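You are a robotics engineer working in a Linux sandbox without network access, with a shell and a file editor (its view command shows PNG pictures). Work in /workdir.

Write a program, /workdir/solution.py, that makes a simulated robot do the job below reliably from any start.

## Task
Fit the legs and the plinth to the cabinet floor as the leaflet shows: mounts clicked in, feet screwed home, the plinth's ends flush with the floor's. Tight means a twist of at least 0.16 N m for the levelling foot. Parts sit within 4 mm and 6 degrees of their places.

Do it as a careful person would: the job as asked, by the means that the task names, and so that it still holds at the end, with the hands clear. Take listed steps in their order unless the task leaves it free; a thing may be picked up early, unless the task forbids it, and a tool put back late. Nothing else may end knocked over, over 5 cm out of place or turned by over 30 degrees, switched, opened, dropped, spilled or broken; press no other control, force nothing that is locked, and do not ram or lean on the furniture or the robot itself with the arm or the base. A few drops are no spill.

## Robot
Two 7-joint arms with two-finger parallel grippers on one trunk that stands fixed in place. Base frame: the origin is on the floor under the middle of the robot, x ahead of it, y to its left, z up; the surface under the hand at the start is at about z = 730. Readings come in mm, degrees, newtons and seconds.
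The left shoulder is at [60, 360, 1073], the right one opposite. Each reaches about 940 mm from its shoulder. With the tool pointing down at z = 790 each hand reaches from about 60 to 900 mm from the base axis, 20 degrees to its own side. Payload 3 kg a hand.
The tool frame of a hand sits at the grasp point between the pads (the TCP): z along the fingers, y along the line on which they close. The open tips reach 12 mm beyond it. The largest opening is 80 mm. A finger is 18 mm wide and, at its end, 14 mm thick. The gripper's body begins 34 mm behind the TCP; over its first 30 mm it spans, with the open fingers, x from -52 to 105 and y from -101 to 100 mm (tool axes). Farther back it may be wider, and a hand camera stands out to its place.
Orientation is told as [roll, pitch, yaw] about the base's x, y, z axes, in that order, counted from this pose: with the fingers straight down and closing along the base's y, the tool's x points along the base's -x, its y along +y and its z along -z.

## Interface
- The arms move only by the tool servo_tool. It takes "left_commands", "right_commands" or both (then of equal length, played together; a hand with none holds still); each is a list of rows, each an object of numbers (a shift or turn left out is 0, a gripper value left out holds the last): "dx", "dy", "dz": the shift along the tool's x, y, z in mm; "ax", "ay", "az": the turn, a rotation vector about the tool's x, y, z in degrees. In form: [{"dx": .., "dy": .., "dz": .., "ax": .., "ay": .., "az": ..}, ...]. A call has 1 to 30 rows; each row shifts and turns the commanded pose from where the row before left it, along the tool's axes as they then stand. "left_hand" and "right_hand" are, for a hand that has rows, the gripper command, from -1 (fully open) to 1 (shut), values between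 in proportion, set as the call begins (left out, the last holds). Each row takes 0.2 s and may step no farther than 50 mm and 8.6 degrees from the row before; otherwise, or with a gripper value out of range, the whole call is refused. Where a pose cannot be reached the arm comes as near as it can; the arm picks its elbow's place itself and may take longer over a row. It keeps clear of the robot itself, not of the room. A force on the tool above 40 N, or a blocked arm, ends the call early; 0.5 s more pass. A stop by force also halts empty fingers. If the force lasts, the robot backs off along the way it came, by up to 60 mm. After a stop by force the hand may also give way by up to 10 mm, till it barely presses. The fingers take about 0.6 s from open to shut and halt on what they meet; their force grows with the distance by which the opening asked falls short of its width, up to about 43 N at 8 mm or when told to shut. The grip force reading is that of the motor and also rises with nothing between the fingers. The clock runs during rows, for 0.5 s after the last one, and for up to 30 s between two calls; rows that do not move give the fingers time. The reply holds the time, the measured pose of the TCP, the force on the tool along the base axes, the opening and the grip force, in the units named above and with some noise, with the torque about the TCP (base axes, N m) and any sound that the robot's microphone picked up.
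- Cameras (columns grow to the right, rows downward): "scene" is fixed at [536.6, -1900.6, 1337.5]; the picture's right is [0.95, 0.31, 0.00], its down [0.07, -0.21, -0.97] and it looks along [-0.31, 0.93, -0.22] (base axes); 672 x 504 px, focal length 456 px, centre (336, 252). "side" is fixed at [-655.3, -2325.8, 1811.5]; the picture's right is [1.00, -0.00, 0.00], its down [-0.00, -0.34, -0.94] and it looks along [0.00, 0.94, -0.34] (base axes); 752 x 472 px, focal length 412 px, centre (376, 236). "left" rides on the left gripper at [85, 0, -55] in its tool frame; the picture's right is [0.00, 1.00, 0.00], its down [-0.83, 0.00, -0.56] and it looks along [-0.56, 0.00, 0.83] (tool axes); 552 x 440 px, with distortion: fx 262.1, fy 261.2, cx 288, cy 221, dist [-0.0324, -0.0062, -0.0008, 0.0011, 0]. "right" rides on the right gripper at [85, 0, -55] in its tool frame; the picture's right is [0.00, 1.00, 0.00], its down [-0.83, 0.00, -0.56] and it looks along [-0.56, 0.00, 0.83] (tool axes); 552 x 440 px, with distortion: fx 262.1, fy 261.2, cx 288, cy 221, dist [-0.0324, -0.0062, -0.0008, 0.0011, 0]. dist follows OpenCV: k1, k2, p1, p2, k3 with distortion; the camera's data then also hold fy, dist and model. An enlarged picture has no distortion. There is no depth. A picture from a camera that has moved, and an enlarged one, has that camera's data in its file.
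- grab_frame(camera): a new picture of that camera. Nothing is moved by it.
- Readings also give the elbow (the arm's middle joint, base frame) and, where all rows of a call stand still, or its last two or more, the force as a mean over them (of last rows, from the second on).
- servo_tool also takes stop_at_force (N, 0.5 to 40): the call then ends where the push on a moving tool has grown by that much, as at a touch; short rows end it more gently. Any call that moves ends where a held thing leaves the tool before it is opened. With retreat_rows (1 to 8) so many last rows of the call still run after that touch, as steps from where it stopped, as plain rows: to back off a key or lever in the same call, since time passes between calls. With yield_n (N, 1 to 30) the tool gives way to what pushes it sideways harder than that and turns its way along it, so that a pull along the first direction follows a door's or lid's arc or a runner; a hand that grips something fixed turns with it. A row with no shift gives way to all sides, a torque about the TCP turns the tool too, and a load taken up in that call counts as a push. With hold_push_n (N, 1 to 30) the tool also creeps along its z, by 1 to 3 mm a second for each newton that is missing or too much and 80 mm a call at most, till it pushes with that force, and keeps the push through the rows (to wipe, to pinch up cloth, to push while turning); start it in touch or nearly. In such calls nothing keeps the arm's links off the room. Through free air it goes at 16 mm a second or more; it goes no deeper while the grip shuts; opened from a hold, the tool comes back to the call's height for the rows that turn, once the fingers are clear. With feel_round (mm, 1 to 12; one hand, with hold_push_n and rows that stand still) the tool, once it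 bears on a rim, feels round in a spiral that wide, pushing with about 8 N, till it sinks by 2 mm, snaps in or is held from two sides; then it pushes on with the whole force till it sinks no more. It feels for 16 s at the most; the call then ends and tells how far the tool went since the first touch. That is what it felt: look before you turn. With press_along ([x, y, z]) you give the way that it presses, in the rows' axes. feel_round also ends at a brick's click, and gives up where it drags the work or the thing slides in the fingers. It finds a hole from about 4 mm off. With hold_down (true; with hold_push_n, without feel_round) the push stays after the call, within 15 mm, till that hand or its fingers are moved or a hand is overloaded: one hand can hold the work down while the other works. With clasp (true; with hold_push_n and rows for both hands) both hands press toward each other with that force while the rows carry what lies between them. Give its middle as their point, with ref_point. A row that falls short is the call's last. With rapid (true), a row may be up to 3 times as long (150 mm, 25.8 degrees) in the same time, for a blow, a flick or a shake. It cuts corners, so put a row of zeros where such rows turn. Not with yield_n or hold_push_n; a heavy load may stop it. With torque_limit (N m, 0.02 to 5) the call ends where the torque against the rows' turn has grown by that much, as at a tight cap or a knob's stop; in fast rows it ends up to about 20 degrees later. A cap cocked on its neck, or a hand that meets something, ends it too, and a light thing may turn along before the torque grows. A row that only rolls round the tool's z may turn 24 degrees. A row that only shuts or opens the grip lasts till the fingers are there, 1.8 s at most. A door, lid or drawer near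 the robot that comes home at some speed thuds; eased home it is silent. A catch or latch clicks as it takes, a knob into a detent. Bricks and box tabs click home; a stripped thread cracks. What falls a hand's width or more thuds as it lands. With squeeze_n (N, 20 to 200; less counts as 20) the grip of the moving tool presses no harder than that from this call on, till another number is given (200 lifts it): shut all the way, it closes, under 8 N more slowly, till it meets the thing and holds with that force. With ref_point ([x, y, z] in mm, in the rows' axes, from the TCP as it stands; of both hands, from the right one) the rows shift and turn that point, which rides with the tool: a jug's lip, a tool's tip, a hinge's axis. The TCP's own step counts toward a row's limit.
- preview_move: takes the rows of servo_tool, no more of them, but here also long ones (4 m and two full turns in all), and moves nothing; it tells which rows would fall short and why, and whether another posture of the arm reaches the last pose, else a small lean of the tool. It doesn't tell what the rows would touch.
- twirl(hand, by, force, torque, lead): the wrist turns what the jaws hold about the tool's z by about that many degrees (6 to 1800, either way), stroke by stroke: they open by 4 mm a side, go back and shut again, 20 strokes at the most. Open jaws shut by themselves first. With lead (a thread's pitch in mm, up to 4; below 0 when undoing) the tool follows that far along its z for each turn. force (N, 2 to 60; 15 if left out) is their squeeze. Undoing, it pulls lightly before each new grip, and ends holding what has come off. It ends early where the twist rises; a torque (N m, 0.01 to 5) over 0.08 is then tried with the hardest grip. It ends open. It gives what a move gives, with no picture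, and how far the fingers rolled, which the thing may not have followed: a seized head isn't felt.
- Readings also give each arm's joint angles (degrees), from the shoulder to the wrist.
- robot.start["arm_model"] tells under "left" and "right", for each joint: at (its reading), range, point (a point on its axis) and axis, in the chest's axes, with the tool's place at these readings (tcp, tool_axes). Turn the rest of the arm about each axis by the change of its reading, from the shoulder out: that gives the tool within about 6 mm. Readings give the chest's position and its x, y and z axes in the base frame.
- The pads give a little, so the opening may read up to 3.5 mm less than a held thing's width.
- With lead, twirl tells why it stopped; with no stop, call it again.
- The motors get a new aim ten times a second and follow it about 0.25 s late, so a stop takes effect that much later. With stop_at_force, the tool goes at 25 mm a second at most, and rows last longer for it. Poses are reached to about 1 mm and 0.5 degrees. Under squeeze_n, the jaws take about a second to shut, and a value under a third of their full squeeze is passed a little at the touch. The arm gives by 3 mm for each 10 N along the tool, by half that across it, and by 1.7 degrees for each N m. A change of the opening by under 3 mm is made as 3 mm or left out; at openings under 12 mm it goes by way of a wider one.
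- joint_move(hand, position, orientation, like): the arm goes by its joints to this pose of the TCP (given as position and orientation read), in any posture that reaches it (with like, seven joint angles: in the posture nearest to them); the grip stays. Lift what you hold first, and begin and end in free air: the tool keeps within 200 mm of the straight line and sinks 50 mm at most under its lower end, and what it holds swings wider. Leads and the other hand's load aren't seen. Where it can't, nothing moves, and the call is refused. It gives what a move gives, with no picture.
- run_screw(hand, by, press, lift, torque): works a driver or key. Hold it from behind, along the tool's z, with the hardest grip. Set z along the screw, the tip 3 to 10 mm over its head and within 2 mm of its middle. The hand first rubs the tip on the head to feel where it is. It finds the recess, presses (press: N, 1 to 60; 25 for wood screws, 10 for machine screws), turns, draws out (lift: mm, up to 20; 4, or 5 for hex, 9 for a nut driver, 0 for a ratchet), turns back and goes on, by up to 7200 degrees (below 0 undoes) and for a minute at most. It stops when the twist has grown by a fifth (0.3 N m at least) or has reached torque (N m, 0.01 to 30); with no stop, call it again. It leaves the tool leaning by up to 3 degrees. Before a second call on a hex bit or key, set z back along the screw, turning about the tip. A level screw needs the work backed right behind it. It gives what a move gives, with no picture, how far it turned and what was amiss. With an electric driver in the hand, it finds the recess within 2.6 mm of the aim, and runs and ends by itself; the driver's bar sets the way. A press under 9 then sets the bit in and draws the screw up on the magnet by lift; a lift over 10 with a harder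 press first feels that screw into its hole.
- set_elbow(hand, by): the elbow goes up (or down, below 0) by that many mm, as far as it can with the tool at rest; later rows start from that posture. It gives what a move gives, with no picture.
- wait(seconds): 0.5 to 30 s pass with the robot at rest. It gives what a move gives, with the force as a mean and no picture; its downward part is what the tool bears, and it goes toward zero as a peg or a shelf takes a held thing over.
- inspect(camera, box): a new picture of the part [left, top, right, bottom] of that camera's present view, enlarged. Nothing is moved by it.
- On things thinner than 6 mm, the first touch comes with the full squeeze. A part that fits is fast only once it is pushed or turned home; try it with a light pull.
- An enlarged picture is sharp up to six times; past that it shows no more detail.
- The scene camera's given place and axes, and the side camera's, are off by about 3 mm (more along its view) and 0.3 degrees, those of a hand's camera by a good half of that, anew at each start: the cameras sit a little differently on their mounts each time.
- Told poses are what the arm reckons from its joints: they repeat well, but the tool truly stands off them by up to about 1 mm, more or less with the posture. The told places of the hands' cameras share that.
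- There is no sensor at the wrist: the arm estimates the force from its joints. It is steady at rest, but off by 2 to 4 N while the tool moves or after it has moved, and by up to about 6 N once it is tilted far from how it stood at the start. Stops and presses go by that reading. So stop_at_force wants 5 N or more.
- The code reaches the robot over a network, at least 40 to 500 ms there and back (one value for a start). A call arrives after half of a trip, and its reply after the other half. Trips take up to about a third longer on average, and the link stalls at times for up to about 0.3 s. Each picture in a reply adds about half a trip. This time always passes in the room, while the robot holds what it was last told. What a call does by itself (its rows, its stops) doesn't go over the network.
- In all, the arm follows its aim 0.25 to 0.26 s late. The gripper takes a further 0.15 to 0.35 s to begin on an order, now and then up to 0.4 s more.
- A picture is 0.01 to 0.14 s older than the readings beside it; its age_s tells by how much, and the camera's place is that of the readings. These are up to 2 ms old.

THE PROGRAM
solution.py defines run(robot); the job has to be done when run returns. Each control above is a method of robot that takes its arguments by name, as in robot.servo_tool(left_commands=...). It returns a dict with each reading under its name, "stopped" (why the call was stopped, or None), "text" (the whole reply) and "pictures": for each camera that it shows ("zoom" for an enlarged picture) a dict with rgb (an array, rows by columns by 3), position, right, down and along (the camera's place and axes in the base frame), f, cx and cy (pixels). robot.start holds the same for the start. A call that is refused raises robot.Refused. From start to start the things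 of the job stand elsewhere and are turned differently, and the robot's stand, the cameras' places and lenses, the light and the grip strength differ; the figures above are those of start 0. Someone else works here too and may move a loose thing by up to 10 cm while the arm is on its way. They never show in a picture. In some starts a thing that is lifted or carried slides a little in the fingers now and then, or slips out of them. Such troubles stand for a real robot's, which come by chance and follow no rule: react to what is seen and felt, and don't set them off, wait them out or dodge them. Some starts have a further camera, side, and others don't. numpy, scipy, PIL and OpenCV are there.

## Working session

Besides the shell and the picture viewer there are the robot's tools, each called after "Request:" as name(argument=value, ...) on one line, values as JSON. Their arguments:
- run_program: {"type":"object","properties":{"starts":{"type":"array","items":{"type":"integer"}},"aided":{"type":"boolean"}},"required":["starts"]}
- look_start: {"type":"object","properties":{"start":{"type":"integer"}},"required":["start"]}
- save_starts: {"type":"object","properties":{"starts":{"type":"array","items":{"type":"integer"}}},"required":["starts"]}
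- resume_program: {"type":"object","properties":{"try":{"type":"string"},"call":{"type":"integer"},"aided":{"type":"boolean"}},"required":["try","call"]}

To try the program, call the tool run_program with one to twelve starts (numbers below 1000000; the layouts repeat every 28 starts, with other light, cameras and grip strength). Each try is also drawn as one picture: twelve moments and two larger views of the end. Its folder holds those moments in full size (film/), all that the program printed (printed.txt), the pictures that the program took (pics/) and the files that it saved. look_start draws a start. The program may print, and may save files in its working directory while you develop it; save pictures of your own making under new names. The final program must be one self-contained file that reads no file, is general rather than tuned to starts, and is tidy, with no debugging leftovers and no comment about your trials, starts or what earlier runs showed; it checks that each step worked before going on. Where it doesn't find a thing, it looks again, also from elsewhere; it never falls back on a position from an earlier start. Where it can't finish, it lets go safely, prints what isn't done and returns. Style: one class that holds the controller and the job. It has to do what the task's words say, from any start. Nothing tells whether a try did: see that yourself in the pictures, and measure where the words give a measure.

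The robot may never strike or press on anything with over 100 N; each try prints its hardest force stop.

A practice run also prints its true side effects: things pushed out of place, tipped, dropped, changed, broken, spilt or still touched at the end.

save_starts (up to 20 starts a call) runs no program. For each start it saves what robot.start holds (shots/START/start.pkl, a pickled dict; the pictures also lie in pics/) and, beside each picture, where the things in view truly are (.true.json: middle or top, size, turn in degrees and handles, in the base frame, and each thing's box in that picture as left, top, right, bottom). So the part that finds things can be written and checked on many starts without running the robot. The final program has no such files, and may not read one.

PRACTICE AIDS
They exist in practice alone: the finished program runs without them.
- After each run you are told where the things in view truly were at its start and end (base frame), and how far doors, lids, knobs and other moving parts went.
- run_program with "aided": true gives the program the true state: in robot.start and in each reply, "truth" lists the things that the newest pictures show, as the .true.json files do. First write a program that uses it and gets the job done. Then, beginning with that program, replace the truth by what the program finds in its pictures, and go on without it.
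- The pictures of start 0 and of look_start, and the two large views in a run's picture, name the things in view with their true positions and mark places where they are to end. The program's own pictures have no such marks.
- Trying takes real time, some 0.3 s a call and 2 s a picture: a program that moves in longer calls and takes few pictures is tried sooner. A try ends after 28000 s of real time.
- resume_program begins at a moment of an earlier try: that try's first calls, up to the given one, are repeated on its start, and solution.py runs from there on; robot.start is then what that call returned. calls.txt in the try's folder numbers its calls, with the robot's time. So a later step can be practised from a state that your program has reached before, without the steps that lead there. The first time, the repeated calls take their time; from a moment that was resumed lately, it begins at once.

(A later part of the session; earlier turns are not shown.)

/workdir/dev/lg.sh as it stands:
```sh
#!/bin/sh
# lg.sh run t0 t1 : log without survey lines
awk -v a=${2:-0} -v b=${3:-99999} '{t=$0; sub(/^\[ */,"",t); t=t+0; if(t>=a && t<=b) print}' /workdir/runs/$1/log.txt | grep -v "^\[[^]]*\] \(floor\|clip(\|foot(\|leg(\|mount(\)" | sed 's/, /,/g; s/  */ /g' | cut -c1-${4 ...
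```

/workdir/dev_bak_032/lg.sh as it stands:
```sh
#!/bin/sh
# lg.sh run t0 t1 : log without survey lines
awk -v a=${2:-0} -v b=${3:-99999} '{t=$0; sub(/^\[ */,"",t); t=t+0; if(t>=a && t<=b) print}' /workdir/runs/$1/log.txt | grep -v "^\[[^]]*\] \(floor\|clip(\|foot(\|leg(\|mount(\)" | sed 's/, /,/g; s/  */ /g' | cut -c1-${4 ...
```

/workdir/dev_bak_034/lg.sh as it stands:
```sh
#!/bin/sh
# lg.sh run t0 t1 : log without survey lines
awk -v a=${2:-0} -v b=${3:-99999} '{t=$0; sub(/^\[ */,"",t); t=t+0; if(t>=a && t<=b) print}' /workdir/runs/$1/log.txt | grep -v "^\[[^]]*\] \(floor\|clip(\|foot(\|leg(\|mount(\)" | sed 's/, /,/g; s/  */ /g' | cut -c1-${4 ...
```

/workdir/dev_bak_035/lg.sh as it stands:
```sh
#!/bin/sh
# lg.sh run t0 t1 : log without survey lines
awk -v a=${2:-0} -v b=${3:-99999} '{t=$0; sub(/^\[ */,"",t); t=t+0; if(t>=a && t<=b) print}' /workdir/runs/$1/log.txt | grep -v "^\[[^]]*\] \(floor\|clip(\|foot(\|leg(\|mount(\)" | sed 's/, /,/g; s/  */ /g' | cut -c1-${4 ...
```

Request:
run_program(starts=[8,12,14,11,13,16,17,22,23,26], aided=true)

```text
start 8: the program ran to its end; ended at 2444 s after 941 calls; force stops 0; side effects: none; picture: runs/035_start8/film.png
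truly, at the start (base frame, mm): cabinet leg middle [410.0, -221.0, 769.0], turned 95.0 degrees; cabinet leg middle [644.0, -330.0, 769.0], turned 116.0 degrees; cabinet leg middle [725.0, -329.0, 769.0], turned 15.0 degrees; cabinet leg middle [497.0, -187.0, 769.0], turned -17.0 degrees; plinth clip middle [559.0, 503.0, 747.0], turned 119.0 degrees; plinth clip middle [442.0, 319.0, 747.0], turned -6.0 degrees; plinth board middle [762.0, 111.0, 778.0], turned -90.0 degrees; leg mount middle [574.0, 299.0, 747.0], turned -57.0 degrees; levelling foot middle [354.0, -22.0, 744.0], turned 152.0 degrees; levelling foot middle [883.0, 40.0, 744.0], turned 7.0 degrees; leg mount middle [725.0, 533.0, 747.0], turned -107.0 degrees; levelling foot middle [431.0, 131.0, 744.0], turned -79.0 degrees; leg mount middle [768.0, 333.0, 754.0], turned -84.0 degrees; levelling foot middle [878.0, -108.0, 744.0], turned -38.0 degrees; leg board middle [661.0, -175.0, 740.0], turned -90.0 degrees; mount board middle [721.0, 372.0, 739.0], turned -84.0 degrees
truly, at the end (base frame, mm): cabinet leg middle [410.0, -221.0, 769.0], turned 95.0 degrees; cabinet leg middle [644.0, -330.0, 769.0], turned 116.0 degrees; cabinet leg middle [725.0, -329.0, 769.0], turned 15.0 degrees; cabinet leg middle [497.0, -187.0, 769.0], turned -17.0 degrees; plinth clip middle [559.0, 503.0, 747.0], turned 119.0 degrees; plinth clip middle [442.0, 319.0, 747.0], turned -6.0 degrees; plinth board middle [762.0, 111.0, 778.0], turned -90.0 degrees; leg mount middle [574.0, 299.0, 747.0], turned -57.0 degrees; levelling foot middle [354.0, -22.0, 744.0], turned 152.0 degrees; leg mount middle [372.0, 293.0, 747.0], turned 174.0 degrees; levelling foot middle [883.0, 40.0, 744.0], turned 7.0 degrees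; leg mount middle [725.0, 533.0, 747.0], turned -107.0 degrees; levelling foot middle [431.0, 131.0, 744.0], turned -79.0 degrees; leg mount middle [442.0, -82.0, 747.0], turned -23.0 degrees; levelling foot middle [878.0, -108.0, 744.0], turned -38.0 degrees; electric cross screwdriver middle [641.0, 764.0, 889.0], turned 0.0 degrees
[2444] Not done: mount, mount, mount, mount, clip, clip, leg, leg, leg, leg, foot, foot, foot, foot, plinth

start 12: the program ran to its end; ended at 3780 s after 1710 calls; force stops 12, the hardest at 62 N; side effects: none; picture: runs/035_start12/film.png
truly, at the start (base frame, mm): cabinet leg middle [779.0, -266.0, 769.0], turned 180.0 degrees; cabinet leg middle [356.0, -301.0, 769.0], turned -179.0 degrees; cabinet leg middle [711.0, -285.0, 775.0], turned -90.0 degrees; cabinet leg middle [802.0, -96.0, 769.0], turned -90.0 degrees; plinth clip middle [510.0, 240.0, 747.0], turned 22.0 degrees; plinth clip middle [297.0, 269.0, 747.0], turned -19.0 degrees; plinth board middle [726.0, -74.0, 778.0], turned -89.0 degrees; leg mount middle [350.0, 8.0, 747.0], turned -127.0 degrees; levelling foot middle [850.0, -288.0, 744.0], turned -128.0 degrees; leg mount middle [836.0, -23.0, 747.0], turned 134.0 degrees; levelling foot middle [581.0, -461.0, 744.0], turned 85.0 degrees; leg mount middle [519.0, 328.0, 747.0], turned -166.0 degrees; levelling foot middle [356.0, -95.0, 744.0], turned -17.0 degrees; leg mount middle [428.0, 119.0, 747.0], turned -117.0 degrees; levelling foot middle [912.0, -131.0, 744.0], turned 116.0 degrees; mount board middle [661.0, 235.0, 739.0], turned -90.0 degrees
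truly, at the end (base frame, mm): cabinet leg middle [391.0, 62.0, 769.0], turned -107.0 degrees; cabinet leg middle [547.0, 62.0, 798.0], turned -180.0 degrees; cabinet leg middle [642.0, 62.0, 798.0], turned -90.0 degrees; cabinet leg middle [546.0, -162.0, 798.0], turned -1.0 degrees; plinth clip middle [532.0, -162.0, 776.0], turned -90.0 degrees; plinth clip middle [533.0, 62.0, 776.0], turned -90.0 degrees; plinth board middle [726.0, -74.0, 778.0], turned -89.0 degrees; leg mount middle [641.0, 62.0, 763.0], turned 90.0 degrees; levelling foot middle [850.0, -288.0, 744.0], turned -128.0 degrees; leg mount middle [546.0, 62.0, 763.0], turned -90.0 degrees; levelling foot middle [391.0, 62.0, 818.0], turned 121.0 degrees; leg mount middle [546.0, -162.0, 763.0], turned -90.0 degrees; levelling foot middle [377.0, -89.0, 745.0], turned -18.0 degrees; leg mount middle [641.0, -162.0, 763.0], turned 90.0 degrees; levelling foot middle [395.0, -199.0, 745.0], turned -58.0 degrees; electric cross screwdriver middle [591.0, 614.0, 889.0], turned 0.0 degrees
[3780] Not done: leg, foot, foot, foot, foot, plinth

start 14: the program ran to its end; ended at 3653 s after 1627 calls; force stops 0; side effects: none; picture: runs/035_start14/film.png
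truly, at the start (base frame, mm): cabinet leg middle [415.0, -342.0, 769.0], turned -85.0 degrees; cabinet leg middle [456.0, -74.0, 769.0], turned 29.0 degrees; cabinet leg middle [725.0, -450.0, 769.0], turned -31.0 degrees; cabinet leg middle [728.0, -227.0, 745.0], turned -89.0 degrees; plinth clip middle [461.0, 299.0, 747.0], turned -163.0 degrees; plinth clip middle [551.0, 156.0, 747.0], turned 120.0 degrees; plinth board middle [785.0, -49.0, 778.0], turned -93.0 degrees; leg mount middle [568.0, 319.0, 747.0], turned -173.0 degrees; levelling foot middle [883.0, -122.0, 744.0], turned 174.0 degrees; leg mount middle [434.0, 204.0, 747.0], turned -152.0 degrees; levelling foot middle [472.0, -267.0, 744.0], turned -38.0 degrees; leg mount middle [633.0, 415.0, 747.0], turned 80.0 degrees; levelling foot middle [492.0, -467.0, 744.0], turned -79.0 degrees; leg mount middle [785.0, 179.0, 754.0], turned -91.0 degrees; levelling foot middle [818.0, -311.0, 746.0], turned 57.0 degrees; leg board middle [661.0, -325.0, 740.0], turned -90.0 degrees
truly, at the end (base frame, mm): cabinet leg middle [596.0, -162.0, 798.0], turned -92.0 degrees; cabinet leg middle [692.0, -162.0, 798.0], turned 90.0 degrees; cabinet leg middle [691.0, 62.0, 798.0], turned -180.0 degrees; cabinet leg middle [596.0, 62.0, 798.0], turned 91.0 degrees; plinth clip middle [582.0, -162.0, 776.0], turned -90.0 degrees; plinth clip middle [583.0, 62.0, 776.0], turned -90.0 degrees; plinth board middle [559.0, -49.0, 804.0], turned -90.0 degrees; leg mount middle [691.0, 62.0, 763.0], turned -90.0 degrees; levelling foot middle [596.0, -162.0, 838.0], turned 55.0 degrees; leg mount middle [691.0, -162.0, 763.0], turned 90.0 degrees; levelling foot middle [691.0, 62.0, 838.0], turned 20.0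 degrees; leg mount middle [596.0, 62.0, 763.0], turned 89.0 degrees; levelling foot middle [692.0, -162.0, 838.0], turned -35.0 degrees; leg mount middle [596.0, -162.0, 763.0], turned 90.0 degrees; levelling foot middle [596.0, 62.0, 838.0], turned 179.0 degrees; electric cross screwdriver middle [641.0, 614.0, 889.0], turned 0.0 degrees
truly, parts that move: way bar (green end pushed in: it drives in; red: o slides from -5 (shut) to 5 (open) mm: 5 at the start, 5 to 5 on the way, 5 at the end
[3653] Done.

start 11: the program ran to its end; ended at 863 s after 501 calls; force stops 1, the hardest at 41 N; side effects: none; picture: runs/035_start11/film.png
truly, at the start (base frame, mm): cabinet leg middle [782.0, -443.0, 769.0], turned -28.0 degrees; cabinet leg middle [369.0, -227.0, 769.0], turned 16.0 degrees; cabinet leg middle [432.0, -121.0, 769.0], turned -119.0 degrees; cabinet leg middle [889.0, -284.0, 769.0], turned -149.0 degrees; plinth clip middle [495.0, 366.0, 747.0], turned 61.0 degrees; plinth clip middle [446.0, 252.0, 747.0], turned 59.0 degrees; plinth board middle [714.0, 23.0, 778.0], turned -90.0 degrees; leg mount middle [607.0, 444.0, 747.0], turned 109.0 degrees; levelling foot middle [393.0, 40.0, 744.0], turned 52.0 degrees; leg mount middle [536.0, 241.0, 747.0], turned -152.0 degrees; levelling foot middle [551.0, -423.0, 744.0], turned 94.0 degrees; leg mount middle [729.0, 328.0, 754.0], turned -90.0 degrees; levelling foot middle [694.0, -393.0, 744.0], turned 168.0 degrees; leg mount middle [310.0, 227.0, 747.0], turned 116.0 degrees; levelling foot middle [870.0, -39.0, 744.0], turned -117.0 degrees; leg board middle [611.0, -275.0, 740.0], turned -90.0 degrees
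truly, at the end (base frame, mm): cabinet leg middle [782.0, -443.0, 769.0], turned -28.0 degrees; cabinet leg middle [369.0, -227.0, 769.0], turned 16.0 degrees; cabinet leg middle [432.0, -121.0, 769.0], turned -119.0 degrees; cabinet leg middle [889.0, -284.0, 769.0], turned -149.0 degrees; plinth clip middle [533.0, -112.0, 776.0], turned -90.0 degrees; plinth clip middle [540.0, 112.0, 795.0], turned -90.0 degrees; plinth board middle [714.0, 23.0, 778.0], turned -90.0 degrees; leg mount middle [546.0, 112.0, 763.0], turned 90.0 degrees; levelling foot middle [393.0, 40.0, 744.0], turned 52.0 degrees; leg mount middle [641.0, -112.0, 763.0], turned 90.0 degrees; levelling foot middle [551.0, -423.0, 744.0], turned 94.0 degrees; leg mount middle [641.0, 112.0, 763.0], turned -90.0 degrees; levelling foot middle [694.0, -393.0, 744.0], turned 168.0 degrees; leg mount middle [546.0, -112.0, 763.0], turned -90.0 degrees; levelling foot middle [870.0, -39.0, 744.0], turned -117.0 degrees; electric cross screwdriver middle [591.0, 664.0, 889.0], turned 0.0 degrees
[863] Not done: clip, leg, leg, leg, leg, foot, foot, foot, foot, plinth

start 13: the program crashed; ended at 586 s after 328 calls; force stops 0; side effects: lg clip1 is still touched; picture: runs/035_start13/film.png
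truly, at the start (base frame, mm): cabinet leg middle [567.0, -457.0, 769.0], turned 130.0 degrees; cabinet leg middle [861.0, -318.0, 769.0], turned -79.0 degrees; cabinet leg middle [844.0, -171.0, 769.0], turned 115.0 degrees; cabinet leg middle [363.0, -192.0, 769.0], turned 93.0 degrees; plinth clip middle [431.0, 173.0, 747.0], turned -125.0 degrees; plinth clip middle [413.0, -63.0, 747.0], turned -2.0 degrees; plinth board middle [726.0, -83.0, 778.0], turned -85.0 degrees; leg mount middle [418.0, 38.0, 747.0], turned 123.0 degrees; levelling foot middle [390.0, -328.0, 744.0], turned 18.0 degrees; leg mount middle [396.0, 282.0, 747.0], turned 86.0 degrees; levelling foot middle [423.0, -165.0, 744.0], turned -107.0 degrees; leg mount middle [434.0, 387.0, 747.0], turned 65.0 degrees; levelling foot middle [817.0, -245.0, 744.0], turned 104.0 degrees; leg mount middle [713.0, 183.0, 754.0], turned -96.0 degrees; levelling foot middle [721.0, -473.0, 744.0], turned 42.0 degrees; leg board middle [611.0, -325.0, 740.0], turned -90.0 degrees
truly, at the end (base frame, mm): cabinet leg middle [567.0, -457.0, 769.0], turned 130.0 degrees; cabinet leg middle [861.0, -318.0, 769.0], turned -79.0 degrees; cabinet leg middle [844.0, -171.0, 769.0], turned 115.0 degrees; cabinet leg middle [363.0, -192.0, 769.0], turned 93.0 degrees; plinth clip middle [562.0, 62.0, 952.0], turned -91.0 degrees; plinth clip middle [532.0, -162.0, 776.0], turned -90.0 degrees; plinth board middle [726.0, -83.0, 778.0], turned -85.0 degrees; leg mount middle [641.0, 62.0, 763.0], turned -90.0 degrees; levelling foot middle [390.0, -328.0, 744.0], turned 18.0 degrees; leg mount middle [546.0, -162.0, 763.0], turned 90.0 degrees; levelling foot middle [423.0, -165.0, 744.0], turned -107.0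 degrees; leg mount middle [546.0, 62.0, 763.0], turned 90.0 degrees; levelling foot middle [817.0, -245.0, 744.0], turned 104.0 degrees; leg mount middle [641.0, -162.0, 763.0], turned -90.0 degrees; levelling foot middle [721.0, -473.0, 744.0], turned 42.0 degrees; cabinet floor middle [586.0, -50.0, 747.0], turned -90.0 degrees
truly, parts that move: way bar (green end pushed in: it drives in; red: o slides from -5 (shut) to 5 (open) mm: 5 at the start, 5 to 5 on the way, 5 at the end
Traceback (most recent call last):
  File "solution.py", line 1976, in run
    Dropper(Spy(robot)).work()
    ~~~~~~~~~~~~~~~~~~~~~~~~^^
  File "solution.py", line 1874, in work
    self.carry_on()
    ~~~~~~~~~~~~~^^
  File "solution.py", line 1883, in carry_on
    self.advance()
    ~~~~~~~~~~~~^^
  File "solution.py", line 1867, in advance
    self.fit_part(kind)
    ~~~~~~~~~~~~~^^^^^^
  File "solution.py", line 1718, in fit_part
    self.insert(seat)
    ~~~~~~~~~~~^^^^^^
  File "solution.py", line 1596, in insert
    home = shifted(self.sight(seat), 0.3 * attempt * turn(Z, 137 * attempt) @ X)
                   ~~~~~~~~~~^^^^^^
  File "solution.py", line 1500, in sight
    home = self.bring(self.homes(held.kind, seat), FITS[held.kind].rim + 35, 30 + 12 * (attempt // 2))
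  File "solution.py", line 1377, in bring
    self.travel(self.hand, next((stop for stop in stops if self.strain(self.hand, stop) < np.inf), stops[-1]))
    ~~~~~~~~~~~^^^^^^^^^^^^^^^^^^^^^^^^^^^^^^^^^^^^^^^^^^^^^^^^^^^^^^^^^^^^^^^^^^^^^^^^^^^^^^^^^^^^^^^^^^^^^^^
  File "solution.py", line 1012, in travel
    if not self.go_over(end, fingers):
           ~~~~~~~~~~~~^^^^^^^^^^^^^^
  File "solution.py", line 1004, in go_over
    self.move(goal, step=14, opening=opening)
    ~~~~~~~~~^^^^^^^^^^^^^^^^^^^^^^^^^^^^^^^^
  File "solution.py", line 932, in move
    stopped = self.servo(poses[first:first + 31], opening)
  File "solution.py", line 1968, in servo
    if k: super().servo(poses[:k + 1])
          ~~~~~~~~~~~~~^^^^^^^^^^^^^^^
  File "solution.py", line 914, in servo
    stopped = self.command("servo_tool", **self.rows(poses), **options)
                                           ~~~~~~~~~^^^^^^^
  File "solution.py", line 902, in rows
    rows, at = [], poses[0]
                   ~~~~~^^^
IndexError: list index out of range

start 16: the program ran to its end; ended at 2712 s after 1412 calls; force stops 0; side effects: none; picture: runs/035_start16/film.png
truly, at the start (base frame, mm): cabinet leg middle [428.0, -246.0, 769.0], turned -33.0 degrees; cabinet leg middle [684.0, -276.0, 769.0], turned 95.0 degrees; cabinet leg middle [858.0, 71.0, 769.0], turned 82.0 degrees; cabinet leg middle [784.0, -255.0, 769.0], turned 86.0 degrees; plinth clip middle [510.0, 537.0, 747.0], turned 139.0 degrees; plinth clip middle [709.0, 583.0, 747.0], turned -39.0 degrees; plinth board middle [726.0, 180.0, 778.0], turned -83.0 degrees; leg mount middle [301.0, 354.0, 747.0], turned 169.0 degrees; levelling foot middle [469.0, -172.0, 746.0], turned 169.0 degrees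; leg mount middle [440.0, 297.0, 747.0], turned 101.0 degrees; levelling foot middle [375.0, 177.0, 744.0], turned 145.0 degrees; leg mount middle [703.0, 479.0, 754.0], turned -90.0 degrees; levelling foot middle [894.0, -110.0, 744.0], turned -60.0 degrees; leg mount middle [479.0, 414.0, 747.0], turned -70.0 degrees; levelling foot middle [540.0, -281.0, 744.0], turned -38.0 degrees; cabinet floor middle [586.0, 150.0, 747.0], turned -90.0 degrees
truly, at the end (base frame, mm): cabinet leg middle [547.0, 261.0, 798.0], turned -89.0 degrees; cabinet leg middle [642.0, 38.0, 798.0], turned -179.0 degrees; cabinet leg middle [642.0, 262.0, 798.0], turned -180.0 degrees; cabinet leg middle [547.0, 38.0, 798.0], turned -179.0 degrees; plinth clip middle [533.0, 38.0, 776.0], turned -90.0 degrees; plinth clip middle [533.0, 262.0, 776.0], turned -90.0 degrees; plinth board middle [510.0, 149.0, 804.0], turned -90.0 degrees; leg mount middle [642.0, 262.0, 763.0], turned 90.0 degrees; levelling foot middle [547.0, 261.0, 838.0], turned -12.0 degrees; leg mount middle [642.0, 38.0, 763.0], turned 90.0 degrees; levelling foot middle [642.0, 262.0, 838.0], turned 145.0 degrees; levelling foot middle [642.0, 38.0, 838.0], turned -96.0 degrees; leg mount middle [547.0, 38.0, 763.0], turned -90.0 degrees; levelling foot middle [547.0, 38.0, 838.0], turned -15.0 degrees; electric cross screwdriver middle [591.0, 814.0, 889.0], turned 0.0 degrees
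[2712] Done.

start 17: the program crashed; ended at 171 s after 101 calls; force stops 0; side effects: lg mount2 is still touched; picture: runs/035_start17/film.png
truly, at the start (base frame, mm): cabinet leg middle [789.0, -121.0, 769.0], turned -94.0 degrees; cabinet leg middle [615.0, -368.0, 769.0], turned 144.0 degrees; cabinet leg middle [371.0, -110.0, 769.0], turned -94.0 degrees; cabinet leg middle [886.0, -163.0, 769.0], turned 16.0 degrees; plinth clip middle [298.0, 325.0, 747.0], turned 37.0 degrees; plinth clip middle [445.0, 223.0, 747.0], turned -98.0 degrees; plinth board middle [746.0, 57.0, 778.0], turned -90.0 degrees; leg mount middle [650.0, 498.0, 747.0], turned -92.0 degrees; levelling foot middle [424.0, 103.0, 744.0], turned 56.0 degrees; leg mount middle [625.0, 278.0, 754.0], turned -91.0 degrees; levelling foot middle [787.0, -355.0, 744.0], turned -71.0 degrees; leg mount middle [711.0, 364.0, 754.0], turned -91.0 degrees; levelling foot middle [866.0, 105.0, 744.0], turned -32.0 degrees; leg mount middle [387.0, 356.0, 747.0], turned -92.0 degrees; levelling foot middle [825.0, -271.0, 744.0], turned -161.0 degrees; mount board middle [668.0, 321.0, 739.0], turned -91.0 degrees
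truly, at the end (base frame, mm): cabinet leg middle [789.0, -121.0, 769.0], turned -94.0 degrees; cabinet leg middle [615.0, -368.0, 769.0], turned 144.0 degrees; cabinet leg middle [371.0, -110.0, 769.0], turned -94.0 degrees; cabinet leg middle [886.0, -163.0, 769.0], turned 16.0 degrees; plinth clip middle [298.0, 325.0, 747.0], turned 37.0 degrees; plinth clip middle [445.0, 223.0, 747.0], turned -98.0 degrees; plinth board middle [747.0, 57.0, 778.0], turned -89.0 degrees; leg mount middle [650.0, 498.0, 747.0], turned -92.0 degrees; levelling foot middle [424.0, 103.0, 744.0], turned 56.0 degrees; leg mount middle [515.0, -112.0, 948.0], turned -92.0 degrees; levelling foot middle [787.0, -355.0, 744.0], turned -71.0 degrees; leg mount middle [712.0, -95.0, 747.0], turned -156.0 degrees; levelling foot middle [866.0, 105.0, 744.0], turned -32.0 degrees; leg mount middle [387.0, 356.0, 747.0], turned -92.0 degrees; levelling foot middle [825.0, -271.0, 744.0], turned -161.0 degrees; leg board middle [611.0, -225.0, 740.0], turned -90.0 degrees
Traceback (most recent call last):
  File "solution.py", line 1976, in run
    Dropper(Spy(robot)).work()
    ~~~~~~~~~~~~~~~~~~~~~~~~^^
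  File "solution.py", line 1874, in work
    self.carry_on()
    ~~~~~~~~~~~~~^^
  File "solution.py", line 1883, in carry_on
    self.advance()
    ~~~~~~~~~~~~^^
  File "solution.py", line 1867, in advance
    self.fit_part(kind)
    ~~~~~~~~~~~~~^^^^^^
  File "solution.py", line 1718, in fit_part
    self.insert(seat)
    ~~~~~~~~~~~^^^^^^
  File "solution.py", line 1596, in insert
    home = shifted(self.sight(seat), 0.3 * attempt * turn(Z, 137 * attempt) @ X)
                   ~~~~~~~~~~^^^^^^
  File "solution.py", line 1500, in sight
    home = self.bring(self.homes(held.kind, seat), FITS[held.kind].rim + 35, 30 + 12 * (attempt // 2))
  File "solution.py", line 1377, in bring
    self.travel(self.hand, next((stop for stop in stops if self.strain(self.hand, stop) < np.inf), stops[-1]))
    ~~~~~~~~~~~^^^^^^^^^^^^^^^^^^^^^^^^^^^^^^^^^^^^^^^^^^^^^^^^^^^^^^^^^^^^^^^^^^^^^^^^^^^^^^^^^^^^^^^^^^^^^^^
  File "solution.py", line 1012, in travel
    if not self.go_over(end, fingers):
           ~~~~~~~~~~~~^^^^^^^^^^^^^^
  File "solution.py", line 1002, in go_over
    self.move(*route, opening=opening)
    ~~~~~~~~~^^^^^^^^^^^^^^^^^^^^^^^^^
  File "solution.py", line 932, in move
    stopped = self.servo(poses[first:first + 31], opening)
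  File "solution.py", line 1969, in servo
    super().servo(poses[k:k + 5], 80); super().servo([self.aim[self.hand]] * 4, 80)
    ~~~~~~~~~~~~~^^^^^^^^^^^^^^^^^^^^
  File "solution.py", line 914, in servo
    stopped = self.command("servo_tool", **self.rows(poses), **options)
                                           ~~~~~~~~~^^^^^^^
  File "solution.py", line 902, in rows
    rows, at = [], poses[0]
                   ~~~~~^^^
IndexError: list index out of range

start 22: the program ran to its end; ended at 2723 s after 1512 calls; force stops 1, the hardest at 59 N; side effects: none; picture: runs/035_start22/film.png
truly, at the start (base frame, mm): cabinet leg middle [602.0, -468.0, 769.0], turned -154.0 degrees; cabinet leg middle [690.0, -439.0, 769.0], turned 149.0 degrees; cabinet leg middle [859.0, 27.0, 769.0], turned 126.0 degrees; cabinet leg middle [773.0, -417.0, 769.0], turned 5.0 degrees; plinth clip middle [386.0, 53.0, 747.0], turned -4.0 degrees; plinth clip middle [487.0, -90.0, 747.0], turned -78.0 degrees; plinth board middle [772.0, -65.0, 778.0], turned -92.0 degrees; leg mount middle [515.0, 272.0, 747.0], turned -1.0 degrees; levelling foot middle [468.0, -314.0, 744.0], turned 94.0 degrees; leg mount middle [627.0, 382.0, 747.0], turned -48.0 degrees; levelling foot middle [509.0, -421.0, 746.0], turned 56.0 degrees; leg mount middle [734.0, 428.0, 747.0], turned -27.0 degrees; levelling foot middle [872.0, -134.0, 744.0], turned -130.0 degrees; leg mount middle [585.0, 181.0, 747.0], turned -128.0 degrees; levelling foot middle [839.0, -284.0, 744.0], turned 88.0 degrees; mount board middle [711.0, 235.0, 739.0], turned -90.0 degrees
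truly, at the end (base frame, mm): cabinet leg middle [595.0, -162.0, 798.0], turned -90.0 degrees; cabinet leg middle [691.0, 61.0, 798.0], turned -90.0 degrees; cabinet leg middle [447.0, 22.0, 769.0], turned -180.0 degrees; cabinet leg middle [690.0, -162.0, 798.0], turned 90.0 degrees; plinth clip middle [582.0, 62.0, 776.0], turned -90.0 degrees; plinth clip middle [582.0, -162.0, 776.0], turned -90.0 degrees; plinth board middle [772.0, -65.0, 778.0], turned -92.0 degrees; leg mount middle [596.0, 62.0, 763.0], turned -90.0 degrees; levelling foot middle [468.0, -314.0, 744.0], turned 94.0 degrees; leg mount middle [596.0, -162.0, 763.0], turned -90.0 degrees; levelling foot middle [445.0, -196.0, 745.0], turned 42.0 degrees; leg mount middle [691.0, 62.0, 763.0], turned -90.0 degrees; levelling foot middle [348.0, -140.0, 745.0], turned 65.0 degrees; leg mount middle [691.0, -162.0, 763.0], turned -90.0 degrees; levelling foot middle [839.0, -284.0, 744.0], turned 88.0 degrees; electric cross screwdriver middle [641.0, 614.0, 889.0], turned 0.0 degrees
truly, parts that move: way bar (green end pushed in: it drives in; red: o slides from -5 (shut) to 5 (open) mm: 5 at the start, 5 to 5 on the way, 5 at the end
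[2723] Not done: clip, leg, foot, foot, foot, foot, plinth

start 23: the program ran to its end; ended at 4346 s after 1935 calls; force stops 0; side effects: lg mount2 is still touched; picture: runs/035_start23/film.png
truly, at the start (base frame, mm): cabinet leg middle [798.0, -194.0, 769.0], turned 5.0 degrees; cabinet leg middle [784.0, -362.0, 769.0], turned 9.0 degrees; cabinet leg middle [843.0, -131.0, 769.0], turned -177.0 degrees; cabinet leg middle [882.0, -39.0, 769.0], turned -104.0 degrees; plinth clip middle [410.0, 323.0, 747.0], turned 136.0 degrees; plinth clip middle [486.0, 230.0, 747.0], turned 2.0 degrees; plinth board middle [762.0, 22.0, 778.0], turned -92.0 degrees; leg mount middle [505.0, 433.0, 747.0], turned 74.0 degrees; levelling foot middle [446.0, -117.0, 744.0], turned -56.0 degrees; leg mount middle [387.0, -30.0, 747.0], turned 59.0 degrees; levelling foot middle [455.0, -412.0, 744.0], turned 49.0 degrees; leg mount middle [587.0, 458.0, 747.0], turned 10.0 degrees; levelling foot middle [584.0, -379.0, 744.0], turned 119.0 degrees; leg mount middle [690.0, 443.0, 747.0], turned -104.0 degrees; levelling foot middle [402.0, -219.0, 744.0], turned -9.0 degrees; leg board middle [611.0, -275.0, 740.0], turned -90.0 degrees
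truly, at the end (base frame, mm): cabinet leg middle [798.0, -194.0, 769.0], turned 5.0 degrees; cabinet leg middle [784.0, -362.0, 769.0], turned 9.0 degrees; cabinet leg middle [843.0, -131.0, 769.0], turned -177.0 degrees; cabinet leg middle [882.0, -39.0, 769.0], turned -104.0 degrees; plinth clip middle [337.0, 373.0, 747.0], turned 65.0 degrees; plinth clip middle [486.0, 230.0, 747.0], turned 2.0 degrees; plinth board middle [762.0, 23.0, 778.0], turned -92.0 degrees; leg mount middle [641.0, 111.0, 763.0], turned 90.0 degrees; levelling foot middle [446.0, -117.0, 744.0], turned -56.0 degrees; leg mount middle [169.0, 217.0, 738.0], turned 0.0 degrees; levelling foot middle [455.0, -412.0, 744.0], turned 49.0 degrees; leg mount middle [641.0, -113.0, 763.0], turned 90.0 degrees; levelling foot middle [584.0, -379.0, 744.0], turned 119.0 degrees; leg mount middle [546.0, -112.0, 763.0], turned 90.0 degrees; levelling foot middle [402.0, -219.0, 744.0], turned -9.0 degrees; electric cross screwdriver middle [591.0, 664.0, 889.0], turned 0.0 degrees
truly, parts that move: way bar (green end pushed in: it drives in; red: o slides from -5 (shut) to 5 (open) mm: 5 at the start, 5 to 5 on the way, 5 at the end
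[4346] Not done: mount, clip, clip, leg, leg, leg, leg, foot, foot, foot, foot, plinth

start 26: the program crashed; ended at 1475 s after 815 calls; force stops 2, the hardest at 44 N; side effects: lg foot3 is still touched; picture: runs/035_start26/film.png
truly, at the start (base frame, mm): cabinet leg middle [614.0, -130.0, 769.0], turned -91.0 degrees; cabinet leg middle [543.0, -128.0, 769.0], turned 172.0 degrees; cabinet leg middle [905.0, -85.0, 769.0], turned 98.0 degrees; cabinet leg middle [377.0, -348.0, 769.0], turned -165.0 degrees; plinth clip middle [524.0, 340.0, 747.0], turned -164.0 degrees; plinth clip middle [444.0, 354.0, 747.0], turned -2.0 degrees; plinth board middle [736.0, 48.0, 778.0], turned -92.0 degrees; leg mount middle [467.0, 456.0, 747.0], turned 39.0 degrees; levelling foot middle [419.0, -105.0, 744.0], turned -133.0 degrees; leg mount middle [423.0, 225.0, 747.0], turned -74.0 degrees; levelling foot middle [478.0, -356.0, 744.0], turned 36.0 degrees; leg mount middle [670.0, 503.0, 747.0], turned 162.0 degrees; levelling foot middle [838.0, -4.0, 744.0], turned -12.0 degrees; leg mount middle [715.0, 276.0, 754.0], turned -81.0 degrees; levelling foot middle [804.0, -335.0, 744.0], turned 180.0 degrees; leg board middle [611.0, -225.0, 740.0], turned -90.0 degrees
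truly, at the end (base frame, mm): cabinet leg middle [614.0, -130.0, 769.0], turned -91.0 degrees; cabinet leg middle [397.0, 1.0, 769.0], turned 145.0 degrees; cabinet leg middle [312.0, -86.0, 769.0], turned -118.0 degrees; cabinet leg middle [396.0, -265.0, 769.0], turned -134.0 degrees; plinth clip middle [533.0, 162.0, 777.0], turned -90.0 degrees; plinth clip middle [533.0, -62.0, 776.0], turned -90.0 degrees; plinth board middle [736.0, 48.0, 778.0], turned -92.0 degrees; leg mount middle [641.0, 162.0, 763.0], turned 90.0 degrees; levelling foot middle [419.0, -105.0, 744.0], turned -133.0 degrees; leg mount middle [546.0, -62.0, 763.0], turned 90.0 degrees; levelling foot middle [478.0, -356.0, 744.0], turned 36.0 degrees; leg mount middle [546.0, 162.0, 763.0], turned 90.0 degrees; levelling foot middle [396.0, 169.0, 795.0], turned 43.0 degrees; leg mount middle [641.0, -62.0, 763.0], turned 90.0 degrees; levelling foot middle [804.0, -335.0, 744.0], turned 180.0 degrees; cabinet floor middle [586.0, 50.0, 747.0], turned -90.0 degrees
truly, parts that move: way bar (green end pushed in: it drives in; red: o slides from -5 (shut) to 5 (open) mm: 5 at the start, 5 to 5 on the way, 5 at the end; electric cross screwdriver shaft turns from 0 (shut) to 360 (open) degrees: 0 at the start, 0 to 0 on the way, 0 at the end
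Traceback (most recent call last):
  File "solution.py", line 1976, in run
    Dropper(Spy(robot)).work()
    ~~~~~~~~~~~~~~~~~~~~~~~~^^
  File "solution.py", line 1874, in work
    self.carry_on()
    ~~~~~~~~~~~~~^^
  File "solution.py", line 1883, in carry_on
    self.advance()
    ~~~~~~~~~~~~^^
  File "solution.py", line 1866, in advance
    elif kind != "leg" or self.count("leg") or not self.bring_near():
                                                   ~~~~~~~~~~~~~~~^^
  File "solution.py", line 1730, in bring_near
    return any(self.fetch(thing) for thing in awkward)
  File "solution.py", line 1730, in <genexpr>
    return any(self.fetch(thing) for thing in awkward)
               ~~~~~~~~~~^^^^^^^
  File "solution.py", line 1412, in fetch
    self.set_down(targets)
    ~~~~~~~~~~~~~^^^^^^^^^
  File "solution.py", line 1393, in set_down
    goal = self.bring(targets, 40) @ inverse(held.grip)
           ~~~~~~~~~~^^^^^^^^^^^^^
  File "solution.py", line 1377, in bring
    self.travel(self.hand, next((stop for stop in stops if self.strain(self.hand, stop) < np.inf), stops[-1]))
    ~~~~~~~~~~~^^^^^^^^^^^^^^^^^^^^^^^^^^^^^^^^^^^^^^^^^^^^^^^^^^^^^^^^^^^^^^^^^^^^^^^^^^^^^^^^^^^^^^^^^^^^^^^
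  File "solution.py", line 1012, in travel
    if not self.go_over(end, fingers):
           ~~~~~~~~~~~~^^^^^^^^^^^^^^
  File "solution.py", line 1004, in go_over
    self.move(goal, step=14, opening=opening)
    ~~~~~~~~~^^^^^^^^^^^^^^^^^^^^^^^^^^^^^^^^
  File "solution.py", line 932, in move
    stopped = self.servo(poses[first:first + 31], opening)
  File "solution.py", line 1968, in servo
    if k: super().servo(poses[:k + 1])
          ~~~~~~~~~~~~~^^^^^^^^^^^^^^^
  File "solution.py", line 914, in servo
    stopped = self.command("servo_tool", **self.rows(poses), **options)
                                           ~~~~~~~~~^^^^^^^
  File "solution.py", line 902, in rows
    rows, at = [], poses[0]
                   ~~~~~^^^
IndexError: list index out of range
```

```bash
cd /workdir; head -c 5000 runs/035_start8/log.txt; echo; grep -c Setback runs/035_start8/log.txt; grep Setback runs/035_start8/log.txt | cut -c1-100 | head -8
```

```text
[   55s] floor [636.7, 100.1, 756.0] yaw -0.0 lean 0.0 plinth [762.3, 110.4, 735.6] yaw 179.0 lean 0.0
[   55s] clip(444,320,747;0.22) clip(557,503,746;0.21) foot(432,131,743;0.34) foot(354,-20,743;0.33) foot(874,-110,744;0.30) foot(879,38,744;0.28) leg(642,-331,769;0.26) leg(722,-330,769;0.24) leg(411,-220,770;0.23) leg(497,-186,770;0.22) mount(768,332,749;0.34) mount(726,529,747;0.20) mount(371,294,747;0.18) mount(714,236,749;0.11)
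[   55s] pick mount [768.0, 332.0, 749.0] lean 0 left yaw -83 tilt 7 z 762.6 cost 2.0 real 130
[   93s]   f001 examine mount 0.88 d[0.3, -1.1, 1.1] r[-0.2, 0.0, -0.5]
[  112s]   f002 held mount 0.92 d[3.2, -0.7, -4.0] r[0.1, 0.1, 0.2]
[  124s]   f003 examine mount 0.90 d[-0.6, 0.4, 0.4] r[-0.0, 0.2, -0.1]
[  124s] shove mount left [711.1, 239.3, 788.0] yaw -176.6 lean 150.0 -> [697. 264. 773.]
[  196s] strays [('mount', 1210, [732.0, 240.0, 754.0], 109)]
[  225s]   f004 study mount 0.40 d[-15.7, -7.2, -12.5] r[16.6, 30.5, 5.6] at [716.0, 233.0, 742.0] l117 true older [46.0, -122.0, -1.0] l0
[  225s]   f005 study mount 0.40 d[-15.7, -7.2, -12.5] r[16.6, 30.5, 5.6] at [716.0, 233.0, 742.0] l117 true older [46.0, -122.0, -1.0] l0
[  225s] floor [636.7, 100.1, 756.0] yaw -0.0 lean 0.0 plinth [762.3, 110.4, 735.6] yaw 179.0 lean 0.0
[  225s] clip(444,320,747;0.22) clip(557,503,746;0.21) foot(432,131,743;0.34) foot(354,-20,743;0.33) foot(874,-110,744;0.30) foot(879,38,744;0.28) leg(642,-331,769;0.26) leg(722,-330,769;0.24) leg(411,-220,770;0.23) leg(497,-186,770;0.22) mount(441,-81,747;0.34) mount(726,529,747;0.20) mount(371,294,747;0.18) mount(716,233,742,l117;1210.33)
[  225s] shove mount left [696.6, 199.4, 774.1] yaw -180.0 lean 150.0 -> [739. 273. 774.]
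[  304s] strays [('mount', 1231, [732.0, 237.0, 754.0], 109)]
[  333s]   f006 study mount 0.39 d[-17.0, -4.6, -12.6] r[18.9, 31.1, 6.2] at [715.0, 233.0, 741.0] l116 true board [47.0, -122.0, 37.0] l0
[  333s]   f007 study mount 0.39 d[-17.0, -4.6, -12.6] r[18.9, 31.1, 6.2] at [715.0, 233.0, 741.0] l116 true board [47.0, -122.0, 37.0] l0
[  333s] floor [636.7, 100.1, 756.0] yaw -0.0 lean 0.0 plinth [762.3, 110.4, 735.6] yaw 179.0 lean 0.0
[  333s] clip(444,320,747;0.22) clip(557,503,746;0.21) foot(432,131,743;0.34) foot(354,-20,743;0.33) foot(874,-110,744;0.30) foot(879,38,744;0.28) leg(642,-331,769;0.26) leg(411,-220,770;0.23) leg(722,-330,769;0.24) leg(497,-186,770;0.22) mount(441,-81,747;0.34) mount(726,529,747;0.20) mount(371,294,747;0.18) mount(715,233,741,l115;1231.27)
[  333s] shove mount left [696.5, 199.8, 773.8] yaw 150.0 lean 150.0 -> [739. 273. 774.]
[  415s] strays [('mount', 1189, [732.0, 240.0, 754.0], 109)]
[  446s]   f008 study mount 0.39 d[-15.8, -9.0, -12.5] r[18.3, 30.9, 6.0] at [716.0, 231.0, 742.0] l116 true board [46.0, -120.0, 36.0] l0
[  446s]   f009 study mount 0.39 d[-15.8, -9.0, -12.5] r[18.3, 30.9, 6.0] at [716.0, 231.0, 742.0] l116 true board [46.0, -120.0, 36.0] l0
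[  446s] floor [636.7, 100.1, 756.0] yaw -0.0 lean 0.0 plinth [762.3, 110.4, 735.6] yaw 179.0 lean 0.0
[  446s] clip(444,320,747;0.22) clip(557,503,746;0.21) foot(432,131,743;0.34) foot(354,-20,743;0.33) foot(874,-110,744;0.30) foot(879,38,744;0.28) leg(642,-331,769;0.26) leg(411,-220,770;0.23) leg(722,-330,769;0.24) leg(497,-186,770;0.22) mount(441,-81,747;0.34) mount(726,529,747;0.20) mount(371,294,747;0.18) mount(716,231,742,l116;1188.74)
[  446s] shove mount left [715.8, 185.5, 774.0] yaw -0.0 lean 180.0 -> [716. 270. 774.]
[  532s] strays [('mount', 1203, [734.0, 237.0, 754.0], 109)]
[  560s]   f010 study mount 0.39 d[-19.1, -3.3, -13.2] r[18.1, 31.6, 5.9] at [715.0, 234.0, 741.0] l117 true board [47.0, -123.0, 37.0] l0
[  560s]   f011 study mount 0.39 d[-19.1, -3.3, -13.2] r[18.1, 31.6, 5.9] at [715.0, 234.0, 741.0] l117 true board [47.0, -123.0, 37.0] l0
[  560s] floor [636.7, 100.1, 756.0] yaw -0.0 lean 0.0 plinth [762.3, 110.4, 735.6] yaw 179.0 lean 0.0
[  560s] clip(444,320,747;0.22) clip(557,503,746;0.21) foot(432,131,743;0.34) foot(354,-20,743;0.33) foot(874,-110,744;0.30) foot(879,38,744;0.28) leg(642,-331,769;0.26) leg(722,-330,769;0.24) leg(411,-220,770;0.23) leg(497,-186,770;0.22) mount(441,-81,747;0.34) mount(726,529,747;0.20) mount(371,294,747;0.18) mount(715,234,741,l116;1202.75)
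[  560s] shove mount left [741.2, 189.0, 773.0] yaw -0.0 lean 150.0 -> [699. 263. 773.]
[  647s] strays [('mount', 1202, [734.0, 237.0, 754.0], 109)]
[  680s]   f012 study mount 0.38 d[-18.7, -3.9, -13.4] r[18.4, 31.4, 6.1] at [716.0, 233.0, 741.0] l116 true board [46.0, -122.0, 37.0] l0
[  680s]   f013 study mount 0.38 d[-18.7, -3.9, -13.4] r[18.4, 31.4, 6.1] at [716.0, 233.0, 741.0] l116 true board [46.0, -122.0, 37.0] l0
[  680s] floor [636.7, 100.1, 756.0] yaw -0.0 lean 0.0 plinth [762.3, 110.4, 735.6] yaw 179.0 lean 0.0
[  680s] clip(444,320,747;0.22) clip(557,503,746;0.21) foot(432,131,743;0.34) foot(354,-20,743;0.33) foot(874,-110,744;0.30) foot(879,38,744;0.28) leg(642,-331,769;0.26) leg(411,-220,770;0.23) leg(722,-330,769;0.24) leg(497
5
[ 1611s] Setback: no free way for the hand.
[ 1917s] Setback: no part that is needed can be gripped.
[ 2129s] Setback: no part that is needed can be gripped.
[ 2222s] Setback: no part that is needed can be gripped.
[ 2427s] Setback: no part that is needed can be gripped.
```

```bash
cd /workdir; dev/lg.sh 035_start11 640 900 170 | head -70
```

```text
[ 645s] pressed [ 0.47 -0.66 19.1 ] [-4.8 3.7 29.6] 
[ 651s] f060 fitted clip 0.74 d[2.5,-0.5,18.8] r[-0.1,-0.3,-0.0]
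[ 664s] pressed [-0.74 -0.3 18.81] [-4.9 4.2 30. ] 
[ 669s] f061 fitted clip 0.71 d[2.4,-0.3,17.8] r[-0.4,0.0,0.3]
[ 681s] pressed [ 0.25 -0.51 17.8 ] [-4.1 1.8 30. ] 
[ 687s] f062 fitted clip 0.69 d[2.0,-0.5,17.5] r[-0.5,0.5,0.4]
[ 700s] pressed [ 0.22 -0.21 17.1 ] [-4.5 2.2 30. ] 
[ 706s] f063 fitted clip 0.74 d[2.4,-0.4,18.2] r[-0.2,1.0,0.1]
[ 718s] pressed [ 0.02 -0.11 17.7 ] [-3.9 1.6 29.9] 
[ 725s] f064 fitted clip 0.69 d[1.6,-0.5,17.0] r[-0.6,1.2,0.5]
[ 737s] pressed [ 0.32 -0.2 16.5 ] [-4.5 3.1 30.6] 
[ 743s] f065 fitted clip 0.77 d[2.0,-0.6,17.5] r[-0.7,3.2,0.5]
[ 756s] pressed [ 0.22 -0.3 16.9 ] [-4.3 2.1 30.3] 
[ 762s] f066 fitted clip 0.71 d[1.7,-0.5,16.8] r[-0.2,2.9,0.6]
[ 774s] pressed [ 0.57 -0.23 15.1 ] [-3.8 1. 29.3] 
[ 780s] f067 fitted clip 0.70 d[2.0,-0.5,16.1] r[-0.2,2.0,0.3]
[ 793s] pressed [-0.05 -0.4 15.4 ] [-3.9 1.3 28.6] 
[ 800s] f068 fitted clip 0.69 d[1.7,-0.5,15.5] r[-0.3,1.8,0.2]
[ 813s] pressed [ 0.3 -0.1 14.3] [-4.4 1.8 29.6] 
[ 819s] f069 fitted clip 0.68 d[1.5,-0.4,15.1] r[-0.2,1.5,0.2]
[ 832s] pressed [ 0.54 -0.23 14.1 ] [-1.5 1.3 28.7] 
[ 838s] f070 fitted clip 0.65 d[3.2,-0.1,18.3] r[0.6,1.9,-0.6]
[ 850s] pressed [ 0.19 -0.14 17.61] [-2.9 2.1 29.6] 
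[ 863s] Not done: clip,leg,leg,leg,leg,foot,foot,foot,foot,plinth
```

```bash
cd /workdir; dev/lg.sh 035_start11 400 645 190 | head -90
```

```text
[ 409s] hover 8 miss [-0.13 0.1 -0.09] [-0.08 0.03 -0.22]
[ 413s] bear [0.6,-0.34,20.69] [-2.2 -1.6 17.8]
[ 415s] enter clip [1.67,-0.44,17.89] (rim 21) [-3.2 0.5 30.1]
[ 416s] f041 held clip 0.81 d[0.5,-0.0,2.7] r[-0.0,6.1,-0.0]
[ 418s] f042 held clip 0.84 d[0.1,0.1,0.0] r[0.0,0.1,0.0]
[ 418s] f043 line clip 0.84 d[-0.0,-0.0,-0.0] r[0.0,-0.0,0.0]
[ 418s] f044 seat mount 0.90 d[-3.6,1.6,4.6] r[0.3,-0.0,0.2]
[ 420s] f045 line clip 0.81 d[0.3,-0.8,2.6] r[0.0,0.4,-0.0]
[ 420s] f046 seat mount 0.54 d[-2.1,-6.4,7.2] r[0.1,0.2,0.1]
[ 424s] f047 line clip 0.75 d[0.6,-0.4,2.7] r[0.0,0.1,-0.0]
[ 424s] f048 seat mount 0.87 d[-2.2,3.1,8.1] r[0.6,-0.1,0.1]
[ 424s] way [-0.81 0.35 1.34]
[ 433s] pressed [ 0.38 -0.71 18.91] [-5.3 3.4 31.1] 
[ 444s] f049 fitted clip 0.71 d[1.7,-0.8,19.7] r[-0.1,-0.1,0.4]
[ 456s] pressed [ 0.19 -0.09 19.4 ] [-4.7 3.7 30.1] 
[ 463s] f050 fitted clip 0.73 d[1.6,-0.3,19.5] r[-0.1,-0.5,0.3]
[ 475s] pressed [ 0.26 -0.36 20.01] [-5.1 1. 28.9] 
[ 482s] f051 fitted clip 0.72 d[1.8,-0.2,19.6] r[-0.0,-0.2,0.2]
[ 494s] pressed [ 0.39 -0.33 19.91] [-4.6 2.6 30.2] 
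[ 500s] f052 fitted clip 0.72 d[1.6,-0.5,19.4] r[-0.2,-0.3,0.3]
[ 513s] pressed [-0.41 -0.43 18.91] [-4.9 4.4 29.5] 
[ 520s] f053 fitted clip 0.74 d[1.8,-0.5,19.4] r[-0.2,-0.4,0.4]
[ 532s] pressed [ 0.19 -0.23 19.81] [-4.2 0. 29.2] 
[ 538s] f054 fitted clip 0.74 d[1.9,-0.3,19.3] r[-0.1,-0.6,0.3]
[ 551s] pressed [-0.28 -0.43 19.7 ] [-4.4 3. 29.4] 
[ 552s] servo_tool left [546.9,111.8,792.6] F[-0.3,0.3,1.1] gap 36.9 stopped in row 2 (left hand): the force on the tool passed its limit at 41 N (the readings are from after the stop); the 
[ 557s] f055 fitted clip 0.75 d[2.0,-0.3,19.2] r[-0.2,-0.2,0.3]
[ 570s] pressed [ 0.59 -0.5 19.61] [-5.5 4.5 31.4] 
[ 576s] f056 fitted clip 0.74 d[1.9,-0.5,19.2] r[-0.4,-0.3,0.3]
[ 589s] pressed [ 0.12 -0.96 19.51] [-5.7 3.1 31. ] 
[ 595s] f057 fitted clip 0.76 d[2.4,-0.8,19.2] r[-0.2,-0.6,0.1]
[ 607s] pressed [ 0.15 -0.22 19.7 ] [-4.4 3.2 30.8] 
[ 613s] f058 fitted clip 0.76 d[2.5,-0.4,19.2] r[-0.1,-0.6,0.0]
[ 626s] pressed [ 0.25 -0.29 19.5 ] [-4.2 2.8 29.7] 
[ 632s] f059 fitted clip 0.75 d[2.7,-0.4,19.1] r[-0.1,-0.2,0.0]
[ 645s] pressed [ 0.47 -0.66 19.1 ] [-4.8 3.7 29.6] 
```

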